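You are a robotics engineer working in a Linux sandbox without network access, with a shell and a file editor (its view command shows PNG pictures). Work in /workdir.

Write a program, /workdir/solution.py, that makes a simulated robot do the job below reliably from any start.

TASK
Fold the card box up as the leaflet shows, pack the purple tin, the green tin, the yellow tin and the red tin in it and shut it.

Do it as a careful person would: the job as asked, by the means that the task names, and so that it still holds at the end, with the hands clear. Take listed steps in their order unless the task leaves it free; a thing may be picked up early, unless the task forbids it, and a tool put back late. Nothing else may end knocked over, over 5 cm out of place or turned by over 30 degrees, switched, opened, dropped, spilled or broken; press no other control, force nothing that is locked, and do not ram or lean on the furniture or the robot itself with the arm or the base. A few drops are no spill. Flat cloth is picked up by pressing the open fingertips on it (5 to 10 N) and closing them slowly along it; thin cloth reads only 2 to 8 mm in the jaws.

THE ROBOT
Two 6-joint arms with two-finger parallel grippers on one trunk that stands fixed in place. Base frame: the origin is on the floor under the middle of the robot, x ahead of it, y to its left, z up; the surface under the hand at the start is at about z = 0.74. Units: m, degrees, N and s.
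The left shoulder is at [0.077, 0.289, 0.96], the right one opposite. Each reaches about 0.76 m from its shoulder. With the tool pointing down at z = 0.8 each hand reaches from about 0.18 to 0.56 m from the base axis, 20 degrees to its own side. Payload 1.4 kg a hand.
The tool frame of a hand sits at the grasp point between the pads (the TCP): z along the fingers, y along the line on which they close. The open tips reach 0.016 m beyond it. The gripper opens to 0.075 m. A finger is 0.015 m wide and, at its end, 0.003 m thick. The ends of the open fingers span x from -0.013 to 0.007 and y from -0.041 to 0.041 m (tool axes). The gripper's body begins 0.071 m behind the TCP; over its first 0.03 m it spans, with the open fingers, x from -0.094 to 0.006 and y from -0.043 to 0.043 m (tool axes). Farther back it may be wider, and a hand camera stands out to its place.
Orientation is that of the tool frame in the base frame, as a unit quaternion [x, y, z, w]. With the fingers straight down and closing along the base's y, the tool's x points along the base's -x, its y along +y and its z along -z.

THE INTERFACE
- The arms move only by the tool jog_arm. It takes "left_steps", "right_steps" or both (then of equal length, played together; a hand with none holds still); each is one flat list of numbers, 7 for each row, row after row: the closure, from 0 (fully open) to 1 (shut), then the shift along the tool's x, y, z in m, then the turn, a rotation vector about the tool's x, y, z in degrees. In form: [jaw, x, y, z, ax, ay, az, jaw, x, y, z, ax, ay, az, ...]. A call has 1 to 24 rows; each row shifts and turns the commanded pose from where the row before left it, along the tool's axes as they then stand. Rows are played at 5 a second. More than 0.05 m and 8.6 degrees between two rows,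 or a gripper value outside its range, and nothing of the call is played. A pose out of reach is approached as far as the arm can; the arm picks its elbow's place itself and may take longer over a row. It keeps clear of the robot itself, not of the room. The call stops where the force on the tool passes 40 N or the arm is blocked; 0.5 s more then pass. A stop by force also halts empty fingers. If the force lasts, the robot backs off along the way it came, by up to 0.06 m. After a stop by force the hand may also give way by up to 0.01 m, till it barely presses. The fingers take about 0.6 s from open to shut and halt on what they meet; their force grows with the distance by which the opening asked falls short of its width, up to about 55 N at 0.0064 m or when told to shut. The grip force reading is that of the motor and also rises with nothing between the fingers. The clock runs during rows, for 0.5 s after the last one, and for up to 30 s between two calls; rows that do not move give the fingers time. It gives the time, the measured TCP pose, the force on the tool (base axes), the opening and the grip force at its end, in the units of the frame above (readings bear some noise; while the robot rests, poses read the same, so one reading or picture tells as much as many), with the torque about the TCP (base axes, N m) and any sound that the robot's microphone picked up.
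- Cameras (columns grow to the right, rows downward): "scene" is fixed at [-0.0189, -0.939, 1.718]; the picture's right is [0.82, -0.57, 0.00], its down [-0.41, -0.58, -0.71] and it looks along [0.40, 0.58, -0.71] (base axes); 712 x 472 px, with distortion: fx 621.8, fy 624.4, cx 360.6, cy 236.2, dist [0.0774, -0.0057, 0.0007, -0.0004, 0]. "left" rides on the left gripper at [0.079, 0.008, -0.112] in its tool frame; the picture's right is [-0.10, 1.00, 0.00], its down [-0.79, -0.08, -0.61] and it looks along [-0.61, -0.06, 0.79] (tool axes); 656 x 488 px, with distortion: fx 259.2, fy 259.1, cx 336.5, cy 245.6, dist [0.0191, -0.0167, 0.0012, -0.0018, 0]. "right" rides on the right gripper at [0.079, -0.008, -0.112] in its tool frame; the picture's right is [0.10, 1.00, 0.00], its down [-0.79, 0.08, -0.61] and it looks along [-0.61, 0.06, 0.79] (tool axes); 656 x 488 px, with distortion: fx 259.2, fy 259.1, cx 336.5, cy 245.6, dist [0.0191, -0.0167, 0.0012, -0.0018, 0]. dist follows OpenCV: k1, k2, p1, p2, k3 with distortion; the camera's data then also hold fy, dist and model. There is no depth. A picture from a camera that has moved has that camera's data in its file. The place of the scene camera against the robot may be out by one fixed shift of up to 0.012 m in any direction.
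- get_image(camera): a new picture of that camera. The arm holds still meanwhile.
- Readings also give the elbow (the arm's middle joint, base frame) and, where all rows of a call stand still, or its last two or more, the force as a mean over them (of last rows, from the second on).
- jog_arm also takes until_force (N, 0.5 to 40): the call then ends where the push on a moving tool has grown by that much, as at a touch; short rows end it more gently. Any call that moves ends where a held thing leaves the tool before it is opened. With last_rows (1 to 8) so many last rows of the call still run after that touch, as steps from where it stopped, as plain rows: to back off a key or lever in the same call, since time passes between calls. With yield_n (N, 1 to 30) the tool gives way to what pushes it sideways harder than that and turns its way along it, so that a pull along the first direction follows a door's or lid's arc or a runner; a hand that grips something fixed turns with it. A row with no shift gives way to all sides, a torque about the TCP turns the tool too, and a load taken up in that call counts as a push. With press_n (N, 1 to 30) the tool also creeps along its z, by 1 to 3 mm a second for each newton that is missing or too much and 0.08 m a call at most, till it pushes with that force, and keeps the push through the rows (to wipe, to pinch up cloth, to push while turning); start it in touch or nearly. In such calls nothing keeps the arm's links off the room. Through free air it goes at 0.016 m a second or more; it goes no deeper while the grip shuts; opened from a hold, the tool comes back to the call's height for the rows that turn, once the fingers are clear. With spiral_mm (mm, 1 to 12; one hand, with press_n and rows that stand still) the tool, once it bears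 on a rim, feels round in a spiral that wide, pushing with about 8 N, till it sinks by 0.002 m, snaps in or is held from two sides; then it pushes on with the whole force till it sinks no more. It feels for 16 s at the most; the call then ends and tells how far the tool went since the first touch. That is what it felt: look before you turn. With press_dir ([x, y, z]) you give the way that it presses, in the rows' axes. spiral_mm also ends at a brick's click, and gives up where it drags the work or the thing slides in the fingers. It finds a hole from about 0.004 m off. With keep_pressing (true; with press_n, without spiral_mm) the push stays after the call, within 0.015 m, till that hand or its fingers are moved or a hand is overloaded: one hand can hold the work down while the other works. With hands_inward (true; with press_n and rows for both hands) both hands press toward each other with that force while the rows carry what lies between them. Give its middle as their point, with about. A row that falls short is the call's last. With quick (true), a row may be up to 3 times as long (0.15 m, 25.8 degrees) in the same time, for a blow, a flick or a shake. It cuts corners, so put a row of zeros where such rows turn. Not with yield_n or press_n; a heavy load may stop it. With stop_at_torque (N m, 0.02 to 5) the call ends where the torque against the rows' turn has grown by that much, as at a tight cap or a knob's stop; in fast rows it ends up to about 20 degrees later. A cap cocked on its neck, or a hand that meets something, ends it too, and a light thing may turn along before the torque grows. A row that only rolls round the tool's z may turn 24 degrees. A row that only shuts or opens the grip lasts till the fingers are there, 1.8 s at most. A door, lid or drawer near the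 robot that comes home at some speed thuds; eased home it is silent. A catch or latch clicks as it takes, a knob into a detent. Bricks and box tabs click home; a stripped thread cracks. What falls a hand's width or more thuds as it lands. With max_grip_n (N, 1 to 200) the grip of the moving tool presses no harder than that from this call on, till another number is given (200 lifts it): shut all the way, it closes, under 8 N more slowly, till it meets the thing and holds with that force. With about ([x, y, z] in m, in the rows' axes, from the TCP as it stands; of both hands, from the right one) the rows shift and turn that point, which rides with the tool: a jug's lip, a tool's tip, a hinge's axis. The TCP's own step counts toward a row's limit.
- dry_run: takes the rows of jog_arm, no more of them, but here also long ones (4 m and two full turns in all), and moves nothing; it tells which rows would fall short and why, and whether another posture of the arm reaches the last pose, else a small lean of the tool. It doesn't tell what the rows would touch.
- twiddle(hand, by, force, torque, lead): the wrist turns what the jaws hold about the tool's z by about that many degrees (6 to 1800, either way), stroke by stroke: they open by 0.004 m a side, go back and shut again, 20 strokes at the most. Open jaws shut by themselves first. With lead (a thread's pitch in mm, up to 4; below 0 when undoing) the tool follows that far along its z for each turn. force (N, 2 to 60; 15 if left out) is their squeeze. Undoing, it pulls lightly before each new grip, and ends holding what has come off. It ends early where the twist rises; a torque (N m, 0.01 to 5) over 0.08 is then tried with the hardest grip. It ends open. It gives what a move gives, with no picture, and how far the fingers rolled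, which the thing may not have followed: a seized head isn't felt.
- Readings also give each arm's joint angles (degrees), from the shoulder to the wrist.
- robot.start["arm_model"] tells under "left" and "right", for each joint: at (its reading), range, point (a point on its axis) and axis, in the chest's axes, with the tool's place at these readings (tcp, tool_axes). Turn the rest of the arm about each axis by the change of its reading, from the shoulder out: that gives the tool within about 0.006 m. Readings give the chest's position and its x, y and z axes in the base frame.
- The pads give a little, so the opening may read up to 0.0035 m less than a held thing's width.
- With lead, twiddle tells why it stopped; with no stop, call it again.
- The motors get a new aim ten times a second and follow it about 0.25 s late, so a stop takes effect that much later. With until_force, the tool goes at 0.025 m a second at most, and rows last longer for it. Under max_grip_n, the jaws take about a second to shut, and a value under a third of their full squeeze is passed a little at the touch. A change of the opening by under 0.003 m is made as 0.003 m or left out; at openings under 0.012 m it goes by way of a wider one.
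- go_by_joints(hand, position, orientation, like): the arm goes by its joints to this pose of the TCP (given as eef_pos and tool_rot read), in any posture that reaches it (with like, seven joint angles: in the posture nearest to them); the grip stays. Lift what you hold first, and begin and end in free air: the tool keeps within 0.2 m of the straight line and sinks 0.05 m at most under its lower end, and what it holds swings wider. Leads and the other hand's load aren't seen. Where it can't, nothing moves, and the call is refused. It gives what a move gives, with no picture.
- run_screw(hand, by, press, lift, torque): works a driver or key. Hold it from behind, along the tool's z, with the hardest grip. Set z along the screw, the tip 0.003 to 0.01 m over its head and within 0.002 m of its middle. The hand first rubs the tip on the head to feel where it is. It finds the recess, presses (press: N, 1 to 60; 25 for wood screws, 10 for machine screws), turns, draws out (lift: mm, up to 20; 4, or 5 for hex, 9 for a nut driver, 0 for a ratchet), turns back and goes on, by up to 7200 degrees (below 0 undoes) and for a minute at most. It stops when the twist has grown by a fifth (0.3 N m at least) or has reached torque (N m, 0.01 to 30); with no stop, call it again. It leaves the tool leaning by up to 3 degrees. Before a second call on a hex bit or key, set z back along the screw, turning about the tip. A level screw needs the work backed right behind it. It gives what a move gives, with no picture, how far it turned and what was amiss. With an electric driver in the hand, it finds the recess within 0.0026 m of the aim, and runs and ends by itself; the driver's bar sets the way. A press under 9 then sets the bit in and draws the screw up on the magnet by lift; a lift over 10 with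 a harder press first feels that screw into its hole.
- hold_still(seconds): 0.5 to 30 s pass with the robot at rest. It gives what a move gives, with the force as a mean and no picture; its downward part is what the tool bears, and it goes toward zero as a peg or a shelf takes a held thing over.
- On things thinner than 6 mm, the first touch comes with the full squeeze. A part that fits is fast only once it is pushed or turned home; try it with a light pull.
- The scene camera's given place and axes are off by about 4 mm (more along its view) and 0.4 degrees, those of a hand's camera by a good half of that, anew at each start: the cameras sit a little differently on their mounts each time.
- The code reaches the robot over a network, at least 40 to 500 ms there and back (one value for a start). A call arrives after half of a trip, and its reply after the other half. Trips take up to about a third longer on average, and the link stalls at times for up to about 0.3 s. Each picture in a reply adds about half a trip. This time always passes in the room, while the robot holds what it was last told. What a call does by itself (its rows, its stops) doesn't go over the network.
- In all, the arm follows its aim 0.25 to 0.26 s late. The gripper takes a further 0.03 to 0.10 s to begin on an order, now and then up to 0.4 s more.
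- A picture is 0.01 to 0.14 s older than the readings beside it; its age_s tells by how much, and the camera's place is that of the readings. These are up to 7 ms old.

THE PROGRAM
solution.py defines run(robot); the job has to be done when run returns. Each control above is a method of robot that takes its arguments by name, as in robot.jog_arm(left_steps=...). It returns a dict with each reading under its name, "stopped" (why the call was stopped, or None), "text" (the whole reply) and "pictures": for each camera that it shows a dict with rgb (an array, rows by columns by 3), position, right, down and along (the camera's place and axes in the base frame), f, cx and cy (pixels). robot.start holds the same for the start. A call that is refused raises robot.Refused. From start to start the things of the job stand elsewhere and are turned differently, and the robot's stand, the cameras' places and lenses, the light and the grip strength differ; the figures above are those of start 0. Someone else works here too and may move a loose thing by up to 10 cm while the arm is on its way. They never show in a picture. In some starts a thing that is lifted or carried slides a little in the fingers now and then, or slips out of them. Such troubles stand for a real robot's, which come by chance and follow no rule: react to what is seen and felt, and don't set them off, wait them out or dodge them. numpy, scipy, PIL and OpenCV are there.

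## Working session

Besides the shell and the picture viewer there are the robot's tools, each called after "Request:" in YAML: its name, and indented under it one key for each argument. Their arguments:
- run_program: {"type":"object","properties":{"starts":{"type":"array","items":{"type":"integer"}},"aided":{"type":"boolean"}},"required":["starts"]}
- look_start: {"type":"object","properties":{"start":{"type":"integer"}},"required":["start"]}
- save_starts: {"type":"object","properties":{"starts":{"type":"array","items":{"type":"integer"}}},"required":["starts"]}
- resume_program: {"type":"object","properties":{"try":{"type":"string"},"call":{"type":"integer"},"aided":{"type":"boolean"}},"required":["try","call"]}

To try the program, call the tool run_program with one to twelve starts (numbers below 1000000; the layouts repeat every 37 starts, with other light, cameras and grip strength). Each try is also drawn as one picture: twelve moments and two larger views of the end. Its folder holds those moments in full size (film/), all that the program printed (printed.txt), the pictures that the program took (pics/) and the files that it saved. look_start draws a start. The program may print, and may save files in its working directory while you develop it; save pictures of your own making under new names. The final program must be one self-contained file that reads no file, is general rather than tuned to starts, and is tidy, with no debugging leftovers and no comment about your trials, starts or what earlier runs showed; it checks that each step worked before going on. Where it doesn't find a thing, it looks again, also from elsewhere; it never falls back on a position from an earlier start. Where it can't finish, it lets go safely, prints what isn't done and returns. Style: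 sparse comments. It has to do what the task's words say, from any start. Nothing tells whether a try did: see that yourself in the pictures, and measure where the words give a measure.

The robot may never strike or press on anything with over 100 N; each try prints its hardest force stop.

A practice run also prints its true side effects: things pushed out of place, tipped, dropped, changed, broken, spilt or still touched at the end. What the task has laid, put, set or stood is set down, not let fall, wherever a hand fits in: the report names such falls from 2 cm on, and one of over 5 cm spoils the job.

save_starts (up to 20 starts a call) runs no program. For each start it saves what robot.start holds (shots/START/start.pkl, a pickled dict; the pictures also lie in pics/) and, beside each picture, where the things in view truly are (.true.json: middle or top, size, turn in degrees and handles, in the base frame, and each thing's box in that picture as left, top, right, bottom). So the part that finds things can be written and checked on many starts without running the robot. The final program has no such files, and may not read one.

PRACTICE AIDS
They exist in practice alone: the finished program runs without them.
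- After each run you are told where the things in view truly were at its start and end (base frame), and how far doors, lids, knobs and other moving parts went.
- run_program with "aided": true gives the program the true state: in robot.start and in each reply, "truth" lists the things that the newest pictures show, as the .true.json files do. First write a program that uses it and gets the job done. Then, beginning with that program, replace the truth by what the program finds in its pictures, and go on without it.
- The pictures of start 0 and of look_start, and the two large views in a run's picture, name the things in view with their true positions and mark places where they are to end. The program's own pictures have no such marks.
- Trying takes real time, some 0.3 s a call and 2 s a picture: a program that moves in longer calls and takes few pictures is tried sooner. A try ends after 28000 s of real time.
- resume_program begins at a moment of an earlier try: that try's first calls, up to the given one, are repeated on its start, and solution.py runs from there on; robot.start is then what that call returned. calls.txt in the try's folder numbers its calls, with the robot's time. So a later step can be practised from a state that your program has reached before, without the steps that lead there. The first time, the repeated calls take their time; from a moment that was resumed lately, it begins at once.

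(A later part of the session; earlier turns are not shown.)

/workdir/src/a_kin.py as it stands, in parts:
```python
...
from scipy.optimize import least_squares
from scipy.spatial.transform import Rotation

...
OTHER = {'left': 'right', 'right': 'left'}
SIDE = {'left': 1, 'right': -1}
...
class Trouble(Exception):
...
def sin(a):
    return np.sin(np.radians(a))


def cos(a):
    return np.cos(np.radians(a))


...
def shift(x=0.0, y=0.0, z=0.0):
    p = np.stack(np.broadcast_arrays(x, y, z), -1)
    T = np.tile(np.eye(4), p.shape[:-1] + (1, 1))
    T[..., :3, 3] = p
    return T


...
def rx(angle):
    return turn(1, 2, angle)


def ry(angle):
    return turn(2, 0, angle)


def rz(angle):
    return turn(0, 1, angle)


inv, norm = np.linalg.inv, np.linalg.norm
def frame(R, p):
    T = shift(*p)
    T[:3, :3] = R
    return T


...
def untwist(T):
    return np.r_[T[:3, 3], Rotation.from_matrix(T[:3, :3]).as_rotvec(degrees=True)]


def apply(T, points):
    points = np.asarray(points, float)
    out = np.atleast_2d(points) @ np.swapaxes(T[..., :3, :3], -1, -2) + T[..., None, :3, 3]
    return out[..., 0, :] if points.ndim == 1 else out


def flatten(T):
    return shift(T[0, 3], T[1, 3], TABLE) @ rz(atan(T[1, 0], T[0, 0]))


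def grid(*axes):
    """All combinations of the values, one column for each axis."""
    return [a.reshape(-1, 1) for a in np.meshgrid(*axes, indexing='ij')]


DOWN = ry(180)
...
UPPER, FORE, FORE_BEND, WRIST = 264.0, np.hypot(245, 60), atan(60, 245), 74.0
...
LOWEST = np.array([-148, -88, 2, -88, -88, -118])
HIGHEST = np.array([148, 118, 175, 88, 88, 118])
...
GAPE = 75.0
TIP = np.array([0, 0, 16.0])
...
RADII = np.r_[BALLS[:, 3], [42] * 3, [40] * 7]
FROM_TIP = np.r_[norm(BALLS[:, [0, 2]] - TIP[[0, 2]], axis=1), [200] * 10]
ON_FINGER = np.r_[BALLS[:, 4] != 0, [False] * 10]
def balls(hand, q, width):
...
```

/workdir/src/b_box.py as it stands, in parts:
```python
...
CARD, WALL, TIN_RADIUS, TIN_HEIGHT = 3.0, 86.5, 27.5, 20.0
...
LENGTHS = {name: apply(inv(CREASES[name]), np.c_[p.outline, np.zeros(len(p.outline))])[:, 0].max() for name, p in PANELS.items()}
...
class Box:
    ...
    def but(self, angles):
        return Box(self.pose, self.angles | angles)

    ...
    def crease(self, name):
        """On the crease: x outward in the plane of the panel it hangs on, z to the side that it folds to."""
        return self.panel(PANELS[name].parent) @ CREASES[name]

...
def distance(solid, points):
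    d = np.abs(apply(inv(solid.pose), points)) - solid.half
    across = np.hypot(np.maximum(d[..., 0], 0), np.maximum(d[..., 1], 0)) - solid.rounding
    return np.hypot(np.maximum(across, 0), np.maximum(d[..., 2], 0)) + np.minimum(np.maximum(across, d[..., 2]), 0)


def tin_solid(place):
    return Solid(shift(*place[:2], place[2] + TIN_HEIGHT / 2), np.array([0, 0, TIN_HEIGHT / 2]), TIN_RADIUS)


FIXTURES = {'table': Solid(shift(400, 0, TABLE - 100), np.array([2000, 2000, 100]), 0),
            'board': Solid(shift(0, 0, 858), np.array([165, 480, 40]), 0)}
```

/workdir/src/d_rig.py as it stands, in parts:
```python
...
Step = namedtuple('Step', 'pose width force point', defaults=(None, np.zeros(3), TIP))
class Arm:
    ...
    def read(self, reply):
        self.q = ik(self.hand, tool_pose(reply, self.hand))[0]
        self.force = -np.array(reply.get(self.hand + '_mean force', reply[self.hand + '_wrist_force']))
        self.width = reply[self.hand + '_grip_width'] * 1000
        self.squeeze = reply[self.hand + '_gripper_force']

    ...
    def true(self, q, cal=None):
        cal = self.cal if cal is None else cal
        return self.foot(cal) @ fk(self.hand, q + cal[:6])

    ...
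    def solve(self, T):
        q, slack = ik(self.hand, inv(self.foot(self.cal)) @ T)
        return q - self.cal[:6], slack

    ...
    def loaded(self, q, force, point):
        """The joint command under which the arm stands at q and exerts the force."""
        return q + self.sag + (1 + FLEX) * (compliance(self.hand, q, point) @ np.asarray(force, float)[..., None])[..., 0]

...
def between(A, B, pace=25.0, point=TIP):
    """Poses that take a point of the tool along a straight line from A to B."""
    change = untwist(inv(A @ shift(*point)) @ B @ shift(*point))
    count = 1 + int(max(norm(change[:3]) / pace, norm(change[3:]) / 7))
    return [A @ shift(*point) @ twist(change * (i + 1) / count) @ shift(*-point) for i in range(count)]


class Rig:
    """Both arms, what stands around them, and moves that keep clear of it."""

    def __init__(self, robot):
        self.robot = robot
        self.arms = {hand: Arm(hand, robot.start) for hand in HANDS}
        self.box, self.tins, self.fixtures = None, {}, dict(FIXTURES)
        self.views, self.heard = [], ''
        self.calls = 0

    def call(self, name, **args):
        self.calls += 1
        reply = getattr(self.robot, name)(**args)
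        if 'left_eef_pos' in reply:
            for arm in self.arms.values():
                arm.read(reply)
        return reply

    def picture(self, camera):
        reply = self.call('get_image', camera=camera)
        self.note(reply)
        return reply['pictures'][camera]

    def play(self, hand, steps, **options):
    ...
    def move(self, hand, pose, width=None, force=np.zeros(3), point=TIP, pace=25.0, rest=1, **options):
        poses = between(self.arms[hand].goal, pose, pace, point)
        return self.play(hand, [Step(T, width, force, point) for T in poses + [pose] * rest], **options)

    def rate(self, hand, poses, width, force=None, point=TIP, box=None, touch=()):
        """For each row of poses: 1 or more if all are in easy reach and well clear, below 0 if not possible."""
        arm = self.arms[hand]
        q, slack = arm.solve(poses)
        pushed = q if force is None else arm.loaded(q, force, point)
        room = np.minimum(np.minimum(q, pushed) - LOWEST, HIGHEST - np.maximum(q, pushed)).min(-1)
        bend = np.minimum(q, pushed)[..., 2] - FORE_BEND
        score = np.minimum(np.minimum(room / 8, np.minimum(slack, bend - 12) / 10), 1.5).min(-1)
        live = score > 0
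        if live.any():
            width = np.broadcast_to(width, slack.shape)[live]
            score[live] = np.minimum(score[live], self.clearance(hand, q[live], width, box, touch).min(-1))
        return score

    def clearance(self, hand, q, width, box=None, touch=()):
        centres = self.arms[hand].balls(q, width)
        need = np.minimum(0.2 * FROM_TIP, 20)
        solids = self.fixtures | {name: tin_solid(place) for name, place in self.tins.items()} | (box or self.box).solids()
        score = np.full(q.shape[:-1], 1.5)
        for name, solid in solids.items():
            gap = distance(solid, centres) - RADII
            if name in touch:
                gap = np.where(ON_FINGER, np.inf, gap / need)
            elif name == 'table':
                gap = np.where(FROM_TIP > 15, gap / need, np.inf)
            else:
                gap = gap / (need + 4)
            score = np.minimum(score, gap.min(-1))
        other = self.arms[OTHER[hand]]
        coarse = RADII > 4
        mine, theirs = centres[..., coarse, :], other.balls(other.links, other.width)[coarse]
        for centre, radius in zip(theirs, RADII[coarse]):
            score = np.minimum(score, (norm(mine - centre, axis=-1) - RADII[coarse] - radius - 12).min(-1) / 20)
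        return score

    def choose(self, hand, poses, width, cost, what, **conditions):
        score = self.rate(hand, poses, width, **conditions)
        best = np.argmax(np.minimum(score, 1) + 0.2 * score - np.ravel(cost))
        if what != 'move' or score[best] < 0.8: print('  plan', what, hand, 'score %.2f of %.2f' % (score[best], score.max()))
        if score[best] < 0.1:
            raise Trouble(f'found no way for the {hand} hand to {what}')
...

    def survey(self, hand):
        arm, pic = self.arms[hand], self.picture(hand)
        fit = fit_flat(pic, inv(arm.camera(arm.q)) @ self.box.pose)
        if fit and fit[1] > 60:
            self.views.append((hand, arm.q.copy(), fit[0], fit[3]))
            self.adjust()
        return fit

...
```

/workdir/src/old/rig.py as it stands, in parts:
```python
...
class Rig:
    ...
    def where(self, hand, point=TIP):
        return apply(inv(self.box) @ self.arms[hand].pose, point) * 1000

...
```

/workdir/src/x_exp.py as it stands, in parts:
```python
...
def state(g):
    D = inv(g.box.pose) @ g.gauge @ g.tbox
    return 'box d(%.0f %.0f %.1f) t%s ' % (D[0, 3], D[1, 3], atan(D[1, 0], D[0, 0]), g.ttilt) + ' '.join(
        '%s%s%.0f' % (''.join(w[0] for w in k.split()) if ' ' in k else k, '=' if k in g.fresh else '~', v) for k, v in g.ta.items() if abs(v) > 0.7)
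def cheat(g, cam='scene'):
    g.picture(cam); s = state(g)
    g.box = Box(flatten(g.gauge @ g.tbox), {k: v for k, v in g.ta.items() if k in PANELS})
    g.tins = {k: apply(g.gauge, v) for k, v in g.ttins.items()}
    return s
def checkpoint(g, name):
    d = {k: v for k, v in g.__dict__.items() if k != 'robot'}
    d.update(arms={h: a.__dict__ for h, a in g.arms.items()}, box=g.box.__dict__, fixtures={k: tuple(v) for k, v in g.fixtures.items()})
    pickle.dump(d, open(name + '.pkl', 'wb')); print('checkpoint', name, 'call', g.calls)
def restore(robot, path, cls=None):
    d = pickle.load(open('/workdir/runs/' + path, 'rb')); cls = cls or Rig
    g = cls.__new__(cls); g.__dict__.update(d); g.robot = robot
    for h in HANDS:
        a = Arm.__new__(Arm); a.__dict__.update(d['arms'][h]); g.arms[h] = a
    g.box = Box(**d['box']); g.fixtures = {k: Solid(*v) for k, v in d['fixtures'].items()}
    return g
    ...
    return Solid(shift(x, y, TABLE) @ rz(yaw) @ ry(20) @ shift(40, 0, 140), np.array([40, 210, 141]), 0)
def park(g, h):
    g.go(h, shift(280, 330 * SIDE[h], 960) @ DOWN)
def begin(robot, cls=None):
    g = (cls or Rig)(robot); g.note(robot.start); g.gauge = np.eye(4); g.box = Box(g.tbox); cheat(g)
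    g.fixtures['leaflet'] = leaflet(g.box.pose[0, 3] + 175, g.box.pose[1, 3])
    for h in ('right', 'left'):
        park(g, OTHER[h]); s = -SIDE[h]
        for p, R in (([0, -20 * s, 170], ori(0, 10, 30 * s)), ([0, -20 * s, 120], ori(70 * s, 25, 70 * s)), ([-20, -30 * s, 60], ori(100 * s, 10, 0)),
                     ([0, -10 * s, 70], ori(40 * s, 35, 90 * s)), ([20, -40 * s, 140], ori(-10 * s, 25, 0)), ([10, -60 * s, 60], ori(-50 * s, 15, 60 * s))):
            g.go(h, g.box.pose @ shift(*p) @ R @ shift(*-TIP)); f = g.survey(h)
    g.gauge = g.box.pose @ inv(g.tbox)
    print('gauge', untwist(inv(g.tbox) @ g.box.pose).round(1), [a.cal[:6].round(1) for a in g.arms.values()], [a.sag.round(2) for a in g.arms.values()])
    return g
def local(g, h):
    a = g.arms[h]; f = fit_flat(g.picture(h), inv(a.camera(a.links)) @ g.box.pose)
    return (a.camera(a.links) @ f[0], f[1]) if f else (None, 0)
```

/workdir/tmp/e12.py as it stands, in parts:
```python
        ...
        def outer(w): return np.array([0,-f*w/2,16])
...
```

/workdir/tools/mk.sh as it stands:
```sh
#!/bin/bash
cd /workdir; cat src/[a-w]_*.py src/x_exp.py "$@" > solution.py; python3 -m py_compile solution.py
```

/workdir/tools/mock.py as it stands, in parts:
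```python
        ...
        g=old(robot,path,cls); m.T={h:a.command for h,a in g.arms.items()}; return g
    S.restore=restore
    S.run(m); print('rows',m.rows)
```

```bash
cd /workdir; python3 - <<'E'
import re
s=open('src/d_rig.py').read()
a=s.index('    def rate(self'); b=s.index('    def survey(self')
new='''    def rate(self, hand, poses, width, force=None, point=TIP, box=None, touch=()):
        """For each row of poses: 1 or more if all are in easy reach and well clear, below 0 if not possible."""
        arm = self.arms[hand]
        q, slack = arm.solve(poses)
        pushed = q if force is None else arm.loaded(q, force, point)
        room = np.minimum(np.minimum(q, pushed) - LOWEST, HIGHEST - np.maximum(q, pushed)).min(-1)
        bend = np.minimum(q, pushed)[..., 2] - FORE_BEND
        score = np.minimum(np.minimum(room / 8, np.minimum(slack, bend - 12) / 10), 1.5).min(-1)
        live = score > 0
        if live.any():
            width = np.broadcast_to(width, slack.shape)[live]
            clear = self.clearance(arm.balls(q[live], width), box or self.box, touch)
            if force is not None:
                clear = np.minimum(clear, (distance(FIXTURES['board'], arm.balls(pushed[live], width)) - RADII - 7).min(-1) / 10)
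            score[live] = np.minimum(score[live], clear.min(-1))
        return score

    def clearance(self, centres, box, touch):
        need = np.minimum(0.2 * FROM_TIP, 20)
        solids = self.fixtures | {name: tin_solid(place) for name, place in self.tins.items()} | box.solids()
        score = np.full(centres.shape[:-2], 1.5)
        for name, solid in solids.items():
            gap = distance(solid, centres) - RADII
            if name in touch:
                gap = np.where(ON_FINGER, np.inf, gap / need)
            elif name == 'table':
                gap = np.where(FROM_TIP > 15, gap / need, np.inf)
            else:
                gap = gap / (need + 4)
            score = np.minimum(score, gap.min(-1))
        return score

    def apart(self, hand, poses, width, others):
        """The score of each row of poses against each row of the other arm's balls."""
        arm, coarse = self.arms[hand], RADII > 8
        mine = arm.balls(arm.solve(poses)[0], width)[..., coarse, :].reshape(len(poses), -1, 3)
        theirs = others[..., coarse, :].reshape(len(others), -1, 3)
        reach = np.tile(RADII[coarse], poses.shape[1])[:, None] + np.tile(RADII[coarse], others.shape[1]) + 12
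        return np.array([[(cdist(a, b) - reach).min() for b in theirs] for a in mine]) / 20

    def choose(self, hand, poses, width, cost, what, **conditions):
        score = self.rate(hand, poses, width, **conditions)
        short = shortlist(score, cost, 80)
        if len(short):
            other = self.arms[OTHER[hand]]
            score = np.minimum(score[short], self.apart(hand, poses[short], width, other.balls(other.links, other.width)[None, None])[:, 0])
            best = np.argmax(merit(score, np.ravel(cost)[short]))
            if what != 'move' or score[best] < 0.5: print('  plan', what, hand, 'score %.2f of %.2f' % (score[best], score.max()))
            if score[best] > 0.05:
                return short[best]
        raise Trouble(f'found no way for the {hand} hand to {what}')

    def go(self, hand, pose, width=None):
        """Goes through free air; the other hand makes way if it has to."""
        try:
            poses = self.route(hand, pose, width)
        except Trouble:
            if OTHER[hand] in self.busy:
                raise
            self.park(OTHER[hand])
            poses = self.route(hand, pose, width)
        self.travel(hand, poses, width)

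    def park(self, hand):
        self.travel(hand, self.route(hand, shift(280, 330 * SIDE[hand], 960) @ DOWN))

    def travel(self, hand, poses, width=None):
        arm = self.arms[hand]
        if not self.play(hand, [Step(T, width) for T in poses + poses[-1:] * 2]):
            raise Trouble(f'the {hand} arm was stopped on its way')
        arm.sag += 0.5 * np.clip(arm.aim - arm.q, -2, 2)

    def route(self, hand, pose, width=None):
        """A way by raised or withdrawn poses where the straight one is not clear."""
        arm = self.arms[hand]
        width = arm.gape if width is None else width
        rise, fall, aside, back = grid([0, 40, 90, 150], [0, 40, 90, 150], [0, 90 * SIDE[hand]], [0, -50, 50])
        vias = [shift(back * (h > 0), aside * (h > 0), h) @ T for T, h in ((arm.goal, rise), (pose, fall))]
        knots = [np.broadcast_to(q, (len(rise), 1, 6)) for q in
                 (arm.aim, arm.solve(vias[0])[0], arm.solve(vias[1])[0], arm.solve(pose)[0])]
        legs = [a + (b - a) * np.linspace(0, 1, n + 1)[1:, None] for a, b, n in zip(knots, knots[1:], (4, 10, 4))]
        path = np.clip(np.concatenate(legs, 1), LOWEST + 9, HIGHEST - 9)[:, :-1]
        cost = (rise + fall + abs(aside) + abs(back)) / 1500
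        best = self.choose(hand, arm.true(path), max(width, arm.width), cost, 'move')
        knots = np.vstack([arm.aim, path[best, [3, 13]], knots[3][0]])
        poses = []
        for a, b in zip(knots, knots[1:]):
            count = len(between(arm.true(a), arm.true(b), 35)) if norm(b - a) > 0.5 else 0
            poses += [arm.true(a + (b - a) * (i + 1) / count) for i in range(count)]
        return poses or [pose]

    def land(self, hand, pose, point=TIP):
        """Lowers the hand till it touches; tells how much higher than in the pose that was."""
        arm = self.arms[hand]
        self.move(hand, shift(z=7) @ pose, pace=10, rest=2)
        free = arm.force[2]
        for height in (3.5, 1.5, -0.5, -2.5, -5, -8, -12, -17):
            self.move(hand, shift(z=height) @ pose, rest=2)
            if arm.force[2] < free - 3.5:
                rise = apply(arm.pose, point)[2] - apply(pose, point)[2]
                print('  land', hand, height, 'F %.1f -> %.1f rise %.1f' % (free, arm.force[2], rise), (apply(arm.pose, point) - apply(pose, point))[:2].round(1))
                return rise
        raise Trouble(f'the {hand} hand felt nothing under it')

'''
s=s[:a]+new+s[b:]
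s=s.replace('''class Rig:''','''def merit(score, cost):
    return np.minimum(score, 1) + 0.2 * score - cost - 10 * (score < 0.1)


def shortlist(score, cost, count):
    order = np.argsort(-merit(score, np.ravel(cost)))
    return order[score[order] > 0.05][:count]


class Rig:''').replace("self.views, self.heard = [], ''","self.views, self.heard, self.busy = [], '', set()")
open('src/d_rig.py','w').write(s)
s=open('src/a_kin.py').read()
s=s.replace("from scipy.spatial.transform","from scipy.spatial.distance import cdist\nfrom scipy.spatial.transform")
open('src/a_kin.py','w').write(s)
s=open('src/x_exp.py').read()
s=s.replace("    g.box = Box(**d['box']);","    g.__dict__.setdefault('busy', set())\n    g.box = Box(**d['box']);").replace("""def park(g, h):
    g.go(h, shift(280, 330 * SIDE[h], 960) @ DOWN)
""","").replace("park(g, OTHER[h])","g.park(OTHER[h])").replace("cls = cls or Rig","cls = cls or Job").replace("(cls or Rig)","(cls or Job)")
open('src/x_exp.py','w').write(s)
E
cat > src/e_acts.py <<'E'


def toe(R):
    """The lowest point of the shut fingertips, in the tool's frame."""
    return np.stack(np.broadcast_arrays(-0.5 + 7.5 * np.clip(-R[..., 2, 0] / 0.09, -1, 1), 0, 16), -1)


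def placed(R, point):
    """Poses turned as R that have this point of the tool at R's origin."""
    return R @ shift(*np.moveaxis(-np.asarray(point, float), -1, 0))


def along(T, *vector):
    return (T[..., :3, :3] @ np.stack(np.broadcast_arrays(*vector), -1)[..., None].astype(float))[..., 0]


Task = namedtuple('Task', 'hand poses width cost conditions')
HOLD_GAPE = 50.0


class Job(Rig):
    def holds(self, hand, xs, ys, push, box=None):
        """Ways to press on the blank with both fingertips."""
        x, y, roll, tilt = grid(xs, ys, np.arange(-180, 180, 30), [-45, -35, -25, -12, 0, 12, 25, 35, 45])
        R = self.box.pose @ shift(x, y, CARD) @ rz(roll) @ ry(tilt) @ DOWN
        conditions = dict(force=np.array([0, 0, -push]), point=toe(R), touch=FLAT_PANELS, box=box)
        return Task(hand, placed(R, toe(R)), HOLD_GAPE, abs(tilt) / 150, conditions)

    def pair(self, work, hold, what, lever=None):
        """The best way for one hand to work while the other holds."""
        scores = [self.rate(task.hand, task.poses, task.width, **task.conditions) for task in (work, hold)]
        a, b = shortlist(scores[0], work.cost, 24), shortlist(scores[1], hold.cost, 400)
        if len(a) == 0 or len(b) == 0:
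            raise Trouble(f'found no way for the {(hold if len(a) else work).hand} hand to {what}')
        arm = self.arms[hold.hand]
        gap = self.apart(work.hand, work.poses[a], work.width, arm.balls(arm.solve(hold.poses[b])[0], hold.width))
        score = np.minimum(gap, np.minimum.outer(scores[0][a], scores[1][b]))
        cost = work.cost[a] + hold.cost[b].T + (lever(a, b) if lever else 0)
        i, j = np.unravel_index(np.argmax(merit(score, cost)), score.shape)
        print('  pair', what, work.hand, 'work %.2f hold %.2f gap %.2f cost %.2f' % (scores[0][a[i]], scores[1][b[j]], gap[i, j], cost[i, j]))
        if score[i, j] < 0.05:
            raise Trouble(f'found no room for both hands to {what}')
        return a[i], hold.poses[b[j], 0]

    def hold(self, hand, pose, push, side=np.zeros(3)):
        arm, point = self.arms[hand], toe(pose)
        self.go(hand, shift(z=25) @ pose, HOLD_GAPE)
        self.land(hand, pose, point)
        pose = shift(*(apply(arm.pose, point) - apply(pose, point))) @ pose
        force = np.array([0, 0, -0.7 * push])
        for share in (0, 1):
            self.play(hand, [Step(pose, None, force + share * side, point)] * 3)
            force[2] -= np.clip(push + arm.force[2], -10, 10)
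        self.busy.add(hand)
        print('  hold', hand, apply(inv(self.box.pose) @ arm.pose, point).round(), 'tilt %.0f' % np.degrees(np.arccos(-pose[2, 2])), arm.force.round())

    def let_go(self, hand, rise=30):
        arm = self.arms[hand]
        self.busy.discard(hand)
        self.play(hand, [Step(arm.goal)])
        self.move(hand, shift(z=rise) @ arm.goal, rest=0)

    def fold_side(self, name):
        hand, length = 'right', LENGTHS[name]
        G = self.box.crease(name) @ shift(z=-CARD / 2)
        v, facing, lean, cant = grid([-45, -20, 0], [-1, 1], [-20, -12, -6, -2], [-35, -20, -10, 0, 10, 20, 35])
        v = v * (1 if name.startswith('far') else -1)
        R = ry(-lean) @ rx(cant) @ rz(90 * facing) @ DOWN
        nose = toe(G @ R) + facing[..., None] * [0, 3, 0]
        u, z, push = np.array([(length + 12, 0, 0), (length, 0, 12), (39, 34, 11), (0, 28, 6), (-30, 25, 6)]).T
        poses = placed(G @ shift(u, v, z) @ R, nose)
        conditions = dict(force=along(G, -push, 0, 0), point=nose, touch=(name, 'base'), box=self.box.but({name: np.array([0, 0, 42, 90, 138])}))
        work = Task(hand, poses, 0, abs(cant) / 200 + (lean + 20) / 80, conditions)
        s = 1 if name.startswith('far') else -1
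        hold = self.holds(OTHER[hand], s * np.array([-30, -10, 10]), [-10, 15, 40, 60], 27)
        spot = apply(inv(G) @ hold.poses[:, 0], TIP)
        i, pose = self.pair(work, hold, 'fold the ' + name, lambda a, b: abs(v[a] - spot[b, 1]) / 200 - spot[b, 0] / 400)
        print('  v', v[i], 'facing', facing[i], 'lean', lean[i], 'cant', cant[i])
        R, nose, v = R[i, 0], nose[i, 0], v[i, 0]

        def at(u, z, push=0, lift=0):
            return Step(placed(G @ shift(u, v, z) @ R, nose), 0, along(G, -push, 0, lift), nose)

        def corner(angle):
            return length * cos(angle) + 1.5 * sin(angle), 1.5 + length * sin(angle) - 1.5 * cos(angle)

        def log(tag):
            self.picture('scene'); a = self.arms[hand]
            print('  ', tag, apply(inv(G) @ a.pose, nose).round(1), (G[:3, :3].T @ a.force).round(), state(self))

        self.go(hand, at(length + 12, 30).pose, 0)
        self.hold(OTHER[hand], pose, 27, along(G, 4, 0, 0))
        G = shift(z=self.land(hand, at(length + 12, 0).pose, nose)) @ G
        self.play(hand, [at(length + 5, 0, 1, -1), at(length, 0, 3, -1), at(length, 0, 6, -1), at(length, 0, 9, -1)] + [at(length, 0, 12, -1)] * 2)
        log('engaged')
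        self.play(hand, [at(*corner(a), 12 * cos(a) + 2.5 * sin(a), 2.5 * cos(a) - 12 * sin(a)) for a in np.linspace(3, 42, 8)])
        log('pried')
        self.play(hand, [at(*corner(35), 5), at(*corner(28), 0), at(length + 14, 22), at(length + 14, 10), at(length + 14, 3), at(length + 12, 2)])
        log('rest')
        rest = self.ta[name]
        under = corner(rest)[1] - 2
        steps = [at(corner(rest)[0], 2, push) for push in (1, 3, 5)]
        steps += [at(corner(a)[0], corner(a)[1] - under, 6, 1) for a in np.arange(rest, 70, 6) if corner(a)[1] - under < 28]
        steps += [at(u, 29, 6) for u in (28, 20, 12, 4, -4, -12, -19)] + [at(-25, 27, 6, -3), at(-28, 25, 6, -5)]
        self.play(hand, steps + steps[-1:] * 4)
        log('over')
        self.play(hand, [at(-20, 30, 4), at(-5, 32, 2), at(15, 34), at(25, 45), at(25, 70)])
        self.let_go(OTHER[hand])
        log('done')


FLAT_PANELS = ('base', 'front', 'top', 'inner', 'back', 'lid')
E
cat > tmp/r.py <<'E'
def run(robot):
    g=restore(robot,'027_start1/cal.pkl'); g.fixtures.update(FIXTURES)
    for name in ('near side','far side'):
        cheat(g); g.fold_side(name)
    cheat(g); checkpoint(g,'sides')
E
tools/mk.sh tmp/r.py; sed -i 's/    S.restore=restore/    S.restore=restore; S.Rig.land=lambda s,h,p,pt=None:(s.move(h,p),0)[1]/' tools/mock.py; time python3 tools/mock.py 1
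```

```text
Traceback (most recent call last):
  File "/workdir/tools/mock.py", line 34, in <module>
    S.run(m); print('rows',m.rows)
    ~~~~~^^^
  File "/workdir/solution.py", line 786, in run
    cheat(g); g.fold_side(name)
              ~~~~~~~~~~~^^^^^^
  File "/workdir/solution.py", line 684, in fold_side
    i, pose = self.pair(work, hold, 'fold the ' + name, lambda a, b: abs(v[a] - spot[b, 1]) / 200 - spot[b, 0] / 400)
              ~~~~~~~~~^^^^^^^^^^^^^^^^^^^^^^^^^^^^^^^^^^^^^^^^^^^^^^^^^^^^^^^^^^^^^^^^^^^^^^^^^^^^^^^^^^^^^^^^^^^^^^
  File "/workdir/solution.py", line 641, in pair
    raise Trouble(f'found no way for the {(hold if len(a) else work).hand} hand to {what}')
solution.Trouble: found no way for the right hand to fold the near side

real	0m0.983s
user	0m0.858s
sys	0m0.152s
```

```bash
cd /workdir; cat >> src/x_exp.py <<'E'
def why(g, hand, poses, width, force=None, point=TIP, box=None, touch=(), top=3):
    arm = g.arms[hand]; q, slack = arm.solve(poses); pushed = q if force is None else arm.loaded(q, force, point)
    parts = {'j%d' % (j + 1): np.minimum(np.minimum(q, pushed) - LOWEST, HIGHEST - np.maximum(q, pushed))[..., j] / 8 for j in range(6)}
    parts['reach'] = np.minimum(slack, np.minimum(q, pushed)[..., 2] - FORE_BEND - 12) / 10
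    c = arm.balls(q, np.broadcast_to(width, slack.shape)); need = np.minimum(0.2 * FROM_TIP, 20)
    for name, solid in (g.fixtures | {n: tin_solid(p) for n, p in g.tins.items()} | (box or g.box).solids()).items():
        gap = distance(solid, c) - RADII
        parts[name] = (np.where(ON_FINGER, np.inf, gap / need) if name in touch else np.where(FROM_TIP > 15, gap / need, np.inf) if name == 'table' else gap / (need + 4)).min(-1)
    if force is not None: parts['ffboard'] = (distance(FIXTURES['board'], arm.balls(pushed, np.broadcast_to(width, slack.shape))) - RADII - 7).min(-1) / 10
    tot = np.min([v.min(-1) for v in parts.values()], 0)
    for i in np.argsort(-tot)[:top]:
        print('  why', hand, i, ' '.join('%s[%d]=%.2f' % (k, v[i].argmin(), v[i].min()) for k, v in sorted(parts.items(), key=lambda kv: kv[1][i].min())[:3]))
_rate = Rig.rate
def _rate2(g, hand, poses, width, **k):
    s = _rate(g, hand, poses, width, **k)
    if s.max() < getattr(g, 'explain', 0.3): why(g, hand, poses, width, **k)
    return s
Rig.rate = _rate2
E
sed -i "s/touch=(name, 'base'), box/touch=(name, 'base', name[:-4] + 'front ear', name[:-4] + 'back ear'), box/" src/e_acts.py; tools/mk.sh tmp/r.py;  python3 tools/mock.py 1 2>&1 | tail -30
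```

```text
  why right 138 ffboard[0]=-0.18 board[0]=0.26 near front ear[3]=1.05
  why right 132 near front ear[3]=-0.28 ffboard[0]=-0.03 table[0]=0.21
  why right 83 near front ear[3]=-0.31 near side[3]=-0.25 ffboard[0]=-0.01
Traceback (most recent call last):
  File "/workdir/tools/mock.py", line 34, in <module>
    S.run(m); print('rows',m.rows)
    ~~~~~^^^
  File "/workdir/solution.py", line 804, in run
    cheat(g); g.fold_side(name)
              ~~~~~~~~~~~^^^^^^
  File "/workdir/solution.py", line 684, in fold_side
    i, pose = self.pair(work, hold, 'fold the ' + name, lambda a, b: abs(v[a] - spot[b, 1]) / 200 - spot[b, 0] / 400)
              ~~~~~~~~~^^^^^^^^^^^^^^^^^^^^^^^^^^^^^^^^^^^^^^^^^^^^^^^^^^^^^^^^^^^^^^^^^^^^^^^^^^^^^^^^^^^^^^^^^^^^^^
  File "/workdir/solution.py", line 641, in pair
    raise Trouble(f'found no way for the {(hold if len(a) else work).hand} hand to {what}')
solution.Trouble: found no way for the right hand to fold the near side
```

```bash
cd /workdir; python3 - <<'E'
s=open('src/e_acts.py').read()
s=s.replace("[-20, -12, -6, -2]","[-12, -8, -5]")
s=s.replace('''        nose = toe(G @ R) + facing[..., None] * [0, 3, 0]
        u, z, push = np.array([(length + 12, 0, 0), (length, 0, 12), (39, 34, 11), (0, 28, 6), (-30, 25, 6)]).T
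''','''        u, z, push, gape = np.array([(length + 10, 0, 0, 75), (length, 0, 12, 75), (39, 34, 11, 75), (0, 28, 6, 35), (-30, 25, 6, 20)]).T
        nose = toe(G @ R) - (facing * gape / 2)[..., None] * [0, 1, 0]
''')
s=s.replace("work = Task(hand, poses, 0, abs(cant) / 200 + (lean + 20) / 80, conditions)","work = Task(hand, poses, gape, abs(cant) / 200 + (lean + 12) / 100, conditions)")
s=s.replace('''        R, nose, v = R[i, 0], nose[i, 0], v[i, 0]

        def at(u, z, push=0, lift=0):
            return Step(placed(G @ shift(u, v, z) @ R, nose), 0, along(G, -push, 0, lift), nose)
''','''        R, nose, v = R[i, 0], nose[i, 0], v[i, 0]

        def at(u, z, push=0, lift=0):
            gape = np.interp(u, (-30, 0, 35), (20, 35, 75))
            point = nose * [1, gape / 75, 1]
            return Step(placed(G @ shift(u, v, z) @ R, point), gape, along(G, -push, 0, lift), point)
''')
s=s.replace("apply(inv(G) @ a.pose, nose).round(1)","apply(inv(G) @ a.pose, nose * [1, a.width / 75, 1]).round(1)")
s=s.replace("self.go(hand, at(length + 12, 30).pose, 0)","self.go(hand, at(length + 10, 30).pose, 75)").replace("at(length + 12, 0).pose, nose","at(length + 10, 0).pose, nose").replace("length + 14","length + 10").replace("at(length + 12, 2)","at(length + 8, 2)")
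open('src/e_acts.py','w').write(s)
E
tools/mk.sh tmp/r.py;  python3 tools/mock.py 1 2>&1 | tail -30
```

```text
  pair fold the near side right work 0.97 hold 1.50 gap 0.30 cost 0.45
  v [0] facing [-1] lean [-12] cant [-10]
  hold left [-10.  61. -38.] tilt 12 [ 0.  0. -0.]
   engaged [  5.9 -10.    8. ] [-0. -0.  0.] box d(0 -0 -0.0) t0 
   pried [ 2.  -4.7 39.4] [-0. -0.  0.] box d(0 -0 -0.0) t0 
   rest [58.  -0.5  1.7] [-0. -0.  0.] box d(0 -0 -0.0) t0 
   over [-46.5  -4.2  27. ] [-0. -0.  0.] box d(0 -0 -0.0) t0 
   done [24.9  0.9 71.2] [-0. -0.  0.] box d(0 -0 -0.0) t0 
  pair fold the far side right work 1.00 hold 1.50 gap 1.15 cost 0.85
  v [-45] facing [1] lean [-12] cant [35]
  plan move right score 0.44 of 0.44
  hold left [-63.  21. -31.] tilt 12 [ 0.  0. -0.]
   engaged [-26.1 -58.4  -1.7] [0. 0. 0.] box d(0 -0 -0.0) t0 
   pried [-37.7 -66.3  27.4] [0. 0. 0.] box d(0 -0 -0.0) t0 
   rest [ 59.8 -44.1   3.5] [0. 0. 0.] box d(0 -0 -0.0) t0 
   over [-67.1 -59.1  20.7] [0. 0. 0.] box d(0 -0 -0.0) t0 
   done [ 24.7 -45.6  71.7] [0. 0. 0.] box d(0 -0 -0.0) t0 
checkpoint sides call 70
rows 225
```

Request:
resume_program:
  try: "027_start1"
  call: 29
  aided: true

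```text
start 1: the program ran to its end; ended at 156 s after 55 calls; force stops 0; side effects: none; picture: runs/035_start1/film.png
truly, at the start (base frame, m): card box middle [0.372, -0.068, 0.741], turned 170.0 degrees; purple tin middle [0.247, 0.244, 0.75], turned 68.0 degrees; card box inside top [0.372, -0.07, 0.743], turned 170.0 degrees; green tin middle [0.344, 0.269, 0.75], turned -8.0 degrees; yellow tin middle [0.422, 0.243, 0.75], turned -84.0 degrees; red tin middle [0.509, 0.229, 0.75], turned -97.0 degrees; card box right side middle [0.262, -0.049, 0.741], turned to 0.0 degrees (shut 90.0, open 0.0); card box right front ear middle [0.281, 0.061, 0.741], turned to -0.0 degrees (shut 90.0, open 0.0); card box front wall middle [0.392, 0.042, 0.741], turned to -0.0 degrees (shut 90.0, open 0.0); card box wall top middle [0.396, 0.071, 0.741], turned to -0.0 degrees (shut 90.0, open 0.0); card box right back ear middle [0.243, -0.16, 0.741], turned to 0.0 degrees (shut 90.0, open 0.0); card box inner wall middle [0.401, 0.099, 0.741], turned to -0.0 degrees (shut 90.0, open 0.0); card box back wall middle [0.353, -0.179, 0.741], turned to -0.0 degrees (shut 90.0, open 0.0); card box left side middle [0.483, -0.087, 0.741], turned to 0.0 degrees (shut 90.0, open 0.0); card box left front ear middle [0.502, 0.023, 0.741], turned to -0.0 degrees (shut 90.0, open 0.0); card box right lid wing middle [0.234, -0.27, 0.741], turned to 0.0 degrees (shut 90.0, open 0.0)
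truly, at the end (base frame, m): card box middle [0.355, -0.063, 0.742], turned 164.0 degrees; purple tin middle [0.247, 0.244, 0.75], turned 68.0 degrees; card box inside top [0.355, -0.064, 0.743], turned 164.0 degrees; green tin middle [0.344, 0.269, 0.75], turned -8.0 degrees; yellow tin middle [0.422, 0.243, 0.75], turned -84.0 degrees; red tin middle [0.509, 0.229, 0.75], turned -97.0 degrees; card box front wall middle [0.387, 0.045, 0.742], turned to 0.1 degrees (shut 90.0, open 0.0); card box left side middle [0.463, -0.094, 0.742], turned to 0.7 degrees (shut 90.0, open 0.0); card box wall top middle [0.395, 0.073, 0.742], turned to -0.0 degrees (shut 90.0, open 0.0); card box right front ear middle [0.296, 0.071, 0.766], turned to -0.7 degrees (shut 90.0, open 0.0); card box right side middle [0.265, -0.037, 0.766], turned to 73.7 degrees (shut 90.0, open 0.0); card box inner wall middle [0.403, 0.1, 0.742], turned to -0.0 degrees (shut 90.0, open 0.0); card box left back ear middle [0.432, -0.201, 0.742], turned to 0.0 degrees (shut 90.0, open 0.0); card box left front ear middle [0.494, 0.014, 0.742], turned to 0.0 degrees (shut 90.0, open 0.0); card box back wall middle [0.324, -0.171, 0.741], turned to -0.0 degrees (shut 90.0, open 0.0); box leaflet middle [0.627, -0.041, 0.873], turned -93.0 degrees
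truly, parts that move: card box right side turns from 90 (shut) to 0 (open) degrees: 0 at the start, 0 to 139.1 on the way, 73.7 at the end; card box right front ear turns from 90 (shut) to 0 (open) degrees: -0 at the start, -9.2 to -0 on the way, -0.7 at the end; card box front wall turns from 90 (shut) to 0 (open) degrees: -0 at the start, -0 to 0.1 on the way, 0.1 at the end; card box wall top turns from 90 (shut) to 0 (open) degrees: -0 at the start, -0 to -0 on the way, -0 at the end; card box right back ear turns from 90 (shut) to 0 (open) degrees: 0 at the start, -9.2 to 0 on the way, -0.7 at the end; card box inner wall turns from 90 (shut) to 0 (open) degrees: -0 at the start, -0 to -0 on the way, -0 at the end; card box back wall turns from 90 (shut) to 0 (open) degrees: -0 at the start, -0 to -0 on the way, -0 at the end; card box left side turns from 90 (shut) to 0 (open) degrees: 0 at the start, 0 to 0.7 on the way, 0.7 at the end
  pair fold the near side right work 0.98 hold 1.50 gap 0.29 cost 0.45
  v [0] facing [-1] lean [-12] cant [-10]
  land left -2.5 F -0.9 -> -4.9 rise 1.4 [0.2 0.4]
  hold left [29. 11.  4.] tilt 12 [ -7.   3. -26.]
  land right 1.5 F -1.3 -> -5.8 rise 2.1 [-1.9 -0.5]
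   engaged [54.   4.3  0.4] [-12.  -3.  -2.] box d(-0 -0 0.2) t0 
   pried [ 8.1 -2.1 35.7] [-1.  1.  2.] box d(-0 -0 0.2) t0 ns=8
   rest [58.9  2.9  2.3] [-2. -1. -1.] box d(-0 -0 0.2) t0 ns=8
   over [-27.3   0.6  26.4] [-7. -2. -8.] box d(-0 -0 0.2) t0 ns=139 nfe=-9 nbe=-9
STOP right right hand out of reach, approached as far as the arm can: row 5 (row 5: the arm would meet the other arm; short by 0.019 m and 0.0 degrees)
   done [23.2  1.7 50.1] [1. 2. 2.] box d(-0 -0 0.2) t0 ns=74
  pair fold the far side right work 1.35 hold 1.50 gap 1.24 cost 0.91
  v [-20] facing [1] lean [-8] cant [35]
  plan move left score -0.07 of -0.07
  land left -2.5 F -1.1 -> -4.9 rise 1.1 [ 1.  -0.9]
  hold left [-10.  58.   6.] tilt 12 [  1.  -1. -28.]
  land right -2.5 F -1.1 -> -6.5 rise 0.1 [-1.6 -1.7]
   engaged [ 54.7 -16.9   2.8] [-11.   2.  -5.] box d(0 -0 -0.0) t0 ns=74
   pried [-37.7 -44.6  17.3] [-3. -1.  0.] box d(-18 3 -6.2) t0 ns=74
   rest [ 54.6 -18.4   0.7] [-2. -0. -0.] box d(-18 3 -6.2) t0 ns=74
   over [-72.1 -36.7  15.7] [-1. -0.  1.] box d(-18 3 -6.2) t0 ns=74
   done [ 23.5 -20.1  67.5] [ 1. -0.  1.] box d(-18 2 -6.3) t0 ns=74
checkpoint sides call 84
```

```bash
cd /workdir
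python3 - <<'E'
s=open('src/e_acts.py').read()
a=s.index('    def fold_side(self'); b=s.index('FLAT_PANELS = ')
new='''    def pry(self, hand, G, length, touch, vs):
        """Starts a flat flap off the table: one fingertip presses behind the crease, the other pad turns the edge up."""
        arm = self.arms[hand]
        v, facing, cant, most = grid(vs, [-1, 1], [-25, -12, 0, 12, 25], [17, 22, 27, 32])
        lean = np.linspace(0, 1, 3) * (most + 3) - 3
        R = G @ shift(length - 69, v, CARD) @ ry(-lean) @ rx(cant) @ rz(90 * facing) @ DOWN
        heel = toe(R[:, :1]) + facing[..., None] * [0, 40, 0]
        i = self.choose(hand, placed(R, heel), GAPE, abs(cant) / 60 + (32 - most) / 30 + abs(v) / 500, 'start a fold', touch=touch,
                        force=along(G, -np.array([0, 5, 5]), 0, -28), point=heel)
        v, facing, cant, most, corner = v[i, 0], facing[i, 0], cant[i, 0], most[i, 0], heel[i, 0] * [1, 0, 1]
        print('  v', v, 'facing', facing, 'cant', cant, 'most', most)

        def inner(width):
            return corner + [0, facing * (width / 2 + 2.5), 0]

        def at(u, z, lean, point):
            return placed(G @ shift(u, v, z) @ ry(-lean) @ rx(cant) @ rz(90 * facing) @ DOWN, point)

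        def log(tag, cam='scene'):
            self.picture(cam); T = inv(G) @ arm.pose
            print('  ', tag, 'w %.1f f %.0f' % (arm.width, arm.squeeze), apply(T, inner(arm.width)).round(1), (G[:3, :3].T @ arm.force).round(), 'b %.1f' % (-facing * np.degrees(np.arcsin(T[2, 1]))), state(self))

        outer = corner - [0, facing * GAPE / 2, 0]
        self.go(hand, at(length + 8, 22, -3.5, outer), GAPE)
        before = self.box.pose
        self.look(hand)
        G = self.box.pose @ inv(before) @ G
        G = shift(z=self.land(hand, at(length + 8, 0, -3.5, outer), outer)) @ G
        u, v = apply(inv(G) @ arm.pose, inner(GAPE))[:2]
        force = np.array([0, 0, -20.0])

        def bear(leans, widths, width=0, **options):
            steps = [Step(at(u, CARD, b, inner(w)), w if width is None else width, along(G, *force), inner(w)) for b, w in zip(leans, widths)]
            self.play(hand, steps, **options)

        for _ in range(2):
            bear([-2.8] * 3, [GAPE] * 3, None)
            force[2] -= np.clip(31 + arm.force[2], -10, 10)
        log('press')
        bear([-2.8] * 5, [GAPE - 6] * 5, max_grip_n=11)
        log('squeeze', hand)
        for n, b in enumerate(np.arange(2, most + 1, 5)):
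            force[0] = -np.clip(b + 1, 0, 5)
            force[2] -= 0.5 * np.clip(31 + arm.force[2], -6, 6)
            bear([b - 3.3, b - 1.6, b, b], [arm.width] * 4, max_grip_n=9.5 + n % 2 * 0.5)
            log(b)
        u, width, full = apply(inv(G) @ arm.pose, inner(arm.width))[0], arm.width, force.copy()
        steps = []
        for t in np.linspace(0, 1, 9)[1:]:
            w = width + (GAPE - width) * min(1, 2 * t)
            steps.append(Step(at(u, CARD, most * (1 - t) + 8 * t, inner(w)), w, along(G, *(0.7 * full * [(1 - t) ** 2, 0, 1 - t * t])), inner(w)))
        self.play(hand, steps + [Step(at(u, 30, 8, inner(GAPE)))] * 2, max_grip_n=200)
        log('back')

    def fold_side(self, name):
        hand, length, end = 'right', LENGTHS[name], name[:-4]
        touch = (name, 'base', end + 'front ear', end + 'back ear')
        s = 1 if end == 'far ' else -1
        if self.box.angles[name] < 8:
            self.pry(hand, self.box.crease(name) @ shift(z=-CARD / 2), length, touch, [-30, 0, 30])
            cheat(self)
        rest = self.box.angles[name]

        def corner(angle):
            return np.array([length * cos(angle) + 1.5 * sin(angle), 1.5 + length * sin(angle) - 1.5 * cos(angle)])

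        low = max(2, corner(rest)[1] - 16)
        under = corner(rest)[1] - low
        way = [(corner(rest)[0] + 12, low, 0, 0)] + [(corner(rest)[0] + 1, low, push, 0) for push in (1, 3, 5)]
        way += [(*(corner(a) + [2, -under]), 6, 0) for a in np.arange(rest + 6, 75, 6) if corner(a)[1] - under < 30]
        way += [(u, 31, 6, 0) for u in np.arange(way[-1][0] - 7, -16, -7)] + [(-22, 29, 6, 2), (-27, 26, 6, 5)]
        way = np.array(way)
        G = self.box.crease(name) @ shift(z=-CARD / 2)
        v, facing, lean, cant = grid(s * np.array([-50, -30, -10]), [-1, 1], [-15, -8, 0, 6, 12], [-35, -20, -10, 0, 10, 20, 35])
        R = ry(-lean) @ rx(cant) @ rz(90 * facing) @ DOWN
        nose = toe(G @ R) + facing[..., None] * [0, 3, 0]
        u, z, push, _ = way[[0, 3, -7, -1]].T
        conditions = dict(force=along(G, -push, 0, 0), point=nose, touch=touch, box=self.box.but({name: np.array([rest, rest, 80, 138])}))
        work = Task(hand, placed(G @ shift(u, v, z) @ R, nose), 0, abs(cant) / 200 + (lean + 15) / 60, conditions)
        hold = self.holds(OTHER[hand], s * np.array([-30, -10, 10]), [-10, 15, 40, 60], 25)
        spot = apply(inv(G) @ hold.poses[:, 0], TIP)
        i, pose = self.pair(work, hold, 'fold the ' + name, lambda a, b: abs(v[a] - spot[b, 1]) / 300 - spot[b, 0] / 400)
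        print('  v', v[i], 'facing', facing[i], 'lean', lean[i], 'cant', cant[i])
        R, nose, v = R[i, 0], nose[i, 0], v[i, 0]

        def at(u, z, push=0, down=0):
            return Step(placed(G @ shift(u, v, z) @ R, nose), 0, along(G, -push, 0, -down), nose)

        def log(tag):
            self.picture('scene'); a = self.arms[hand]
            print('  ', tag, apply(inv(G) @ a.pose, nose).round(1), (G[:3, :3].T @ a.force).round(), state(self))

        self.go(hand, at(way[0, 0], low + 30).pose, 0)
        self.hold(OTHER[hand], pose, 25, along(G, 2, 0, 0))
        self.play(hand, [at(way[0, 0], low + 12)] + [at(*row) for row in way] + [at(*way[-1])] * 3)
        log('over')
        self.call('hold_still', seconds=5)
        self.play(hand, [at(-20, 30, 4), at(-5, 32, 2), at(15, 34), at(25, 45), at(25, 70)])
        self.let_go(OTHER[hand])
        log('done')

    def look(self, hand):
        B, n = local(self, hand)
        print('  look', n, untwist(inv(self.box.pose) @ B).round(1) if n else '')
        if n > 40:
            tip = self.arms[hand].pose[:3, 3]
            F = flatten(B)
            self.box.pose = shift(*(tip - apply(F @ inv(B), tip))[:2], 0) @ F


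'''
s=s[:a]+new+s[b:]
open('src/e_acts.py','w').write(s)
E
tools/mk.sh tmp/r.py;  python3 tools/mock.py 1 2>&1 | grep -v '^   ' | tail -30
```

```text
  plan start a fold right score 1.24 of 1.50
  v -30 facing -1 cant 0 most 32
  look 0 
  pair fold the near side right work 0.46 hold 1.50 gap 0.52 cost 1.15
  v [10] facing [-1] lean [12] cant [-35]
  hold left [ 16.  66. -29.] tilt 0 [ 0.  0. -0.]
  plan start a fold right score -1.00 of -1.00
Traceback (most recent call last):
  File "/workdir/tools/mock.py", line 34, in <module>
  File "/workdir/solution.py", line 865, in run
  File "/workdir/solution.py", line 729, in fold_side
  File "/workdir/solution.py", line 677, in pry
  File "/workdir/solution.py", line 530, in choose
solution.Trouble: found no way for the right hand to start a fold
```

```bash
cd /workdir; python3 - <<'E'
s=open('src/d_rig.py').read()
a=s.index('    def choose(self'); b=s.index('    def go(self')
new='''    def room(self, hand, poses, width):
        other = self.arms[OTHER[hand]]
        return self.apart(hand, poses, width, other.balls(other.links, other.width)[None, None])[:, 0]

    def choose(self, hand, poses, width, cost, what, **conditions):
        """The best row of poses; the other hand makes way unless it is busy."""
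        score = self.rate(hand, poses, width, **conditions)
        short = shortlist(score, cost, 80)
        if len(short):
            room = self.room(hand, poses[short], width)
            score = np.minimum(score[short], room + (1 if what != 'move' and OTHER[hand] not in self.busy else 0) * np.clip(1 - room, 0.3, None))
            best = np.argmax(merit(score, np.ravel(cost)[short]))
            if what != 'move' or score[best] < 0.5: print('  plan', what, hand, 'score %.2f of %.2f' % (score[best], score.max()))
            if score[best] > 0.05:
                if what != 'move' and room[best] < 1 and OTHER[hand] not in self.busy:
                    self.park(OTHER[hand])
                return short[best]
        raise Trouble(f'found no way for the {hand} hand to {what}')

'''
s=s[:a]+new+s[b:]
s=s.replace('''        try:
            poses = self.route(hand, pose, width)
''','''        if OTHER[hand] not in self.busy and self.room(hand, pose[None, None], GAPE)[0] < 0.5:
            self.park(OTHER[hand])
        try:
            poses = self.route(hand, pose, width)
''')
open('src/d_rig.py','w').write(s)
s=open('src/e_acts.py').read()
s=s.replace("            cheat(self)\n","            self.box.angles[name] = 19\n            cheat(self)\n").replace("        log('done')\n","        self.box.angles[name] = 78\n        log('done')\n")
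open('src/e_acts.py','w').write(s)
s=open('tools/mock.py').read()
s=s.replace("    S.run(m)","    S.cheat=lambda g,cam='scene':''\n    S.run(m)")
open('tools/mock.py','w').write(s)
E
tools/mk.sh tmp/r.py;  python3 tools/mock.py 1 2>&1 | grep -v '^   ' | tail -30
```

```text
  plan start a fold right score 1.27 of 1.50
  v -30 facing -1 cant 0 most 32
  look 0 
  pair fold the near side right work 0.67 hold 1.50 gap 0.52 cost 1.15
  v [10] facing [-1] lean [12] cant [-35]
  hold left [ 16.  66. -29.] tilt 0 [ 0.  0. -0.]
  plan start a fold right score 1.00 of 1.00
  v 0 facing 1 cant 0 most 32
  look 0 
  pair fold the far side right work 1.06 hold 1.50 gap 1.09 cost 0.97
  v [-30] facing [1] lean [0] cant [35]
  hold left [-19.  89. -26.] tilt 0 [ 0.  0. -0.]
checkpoint sides call 102
rows 278
```

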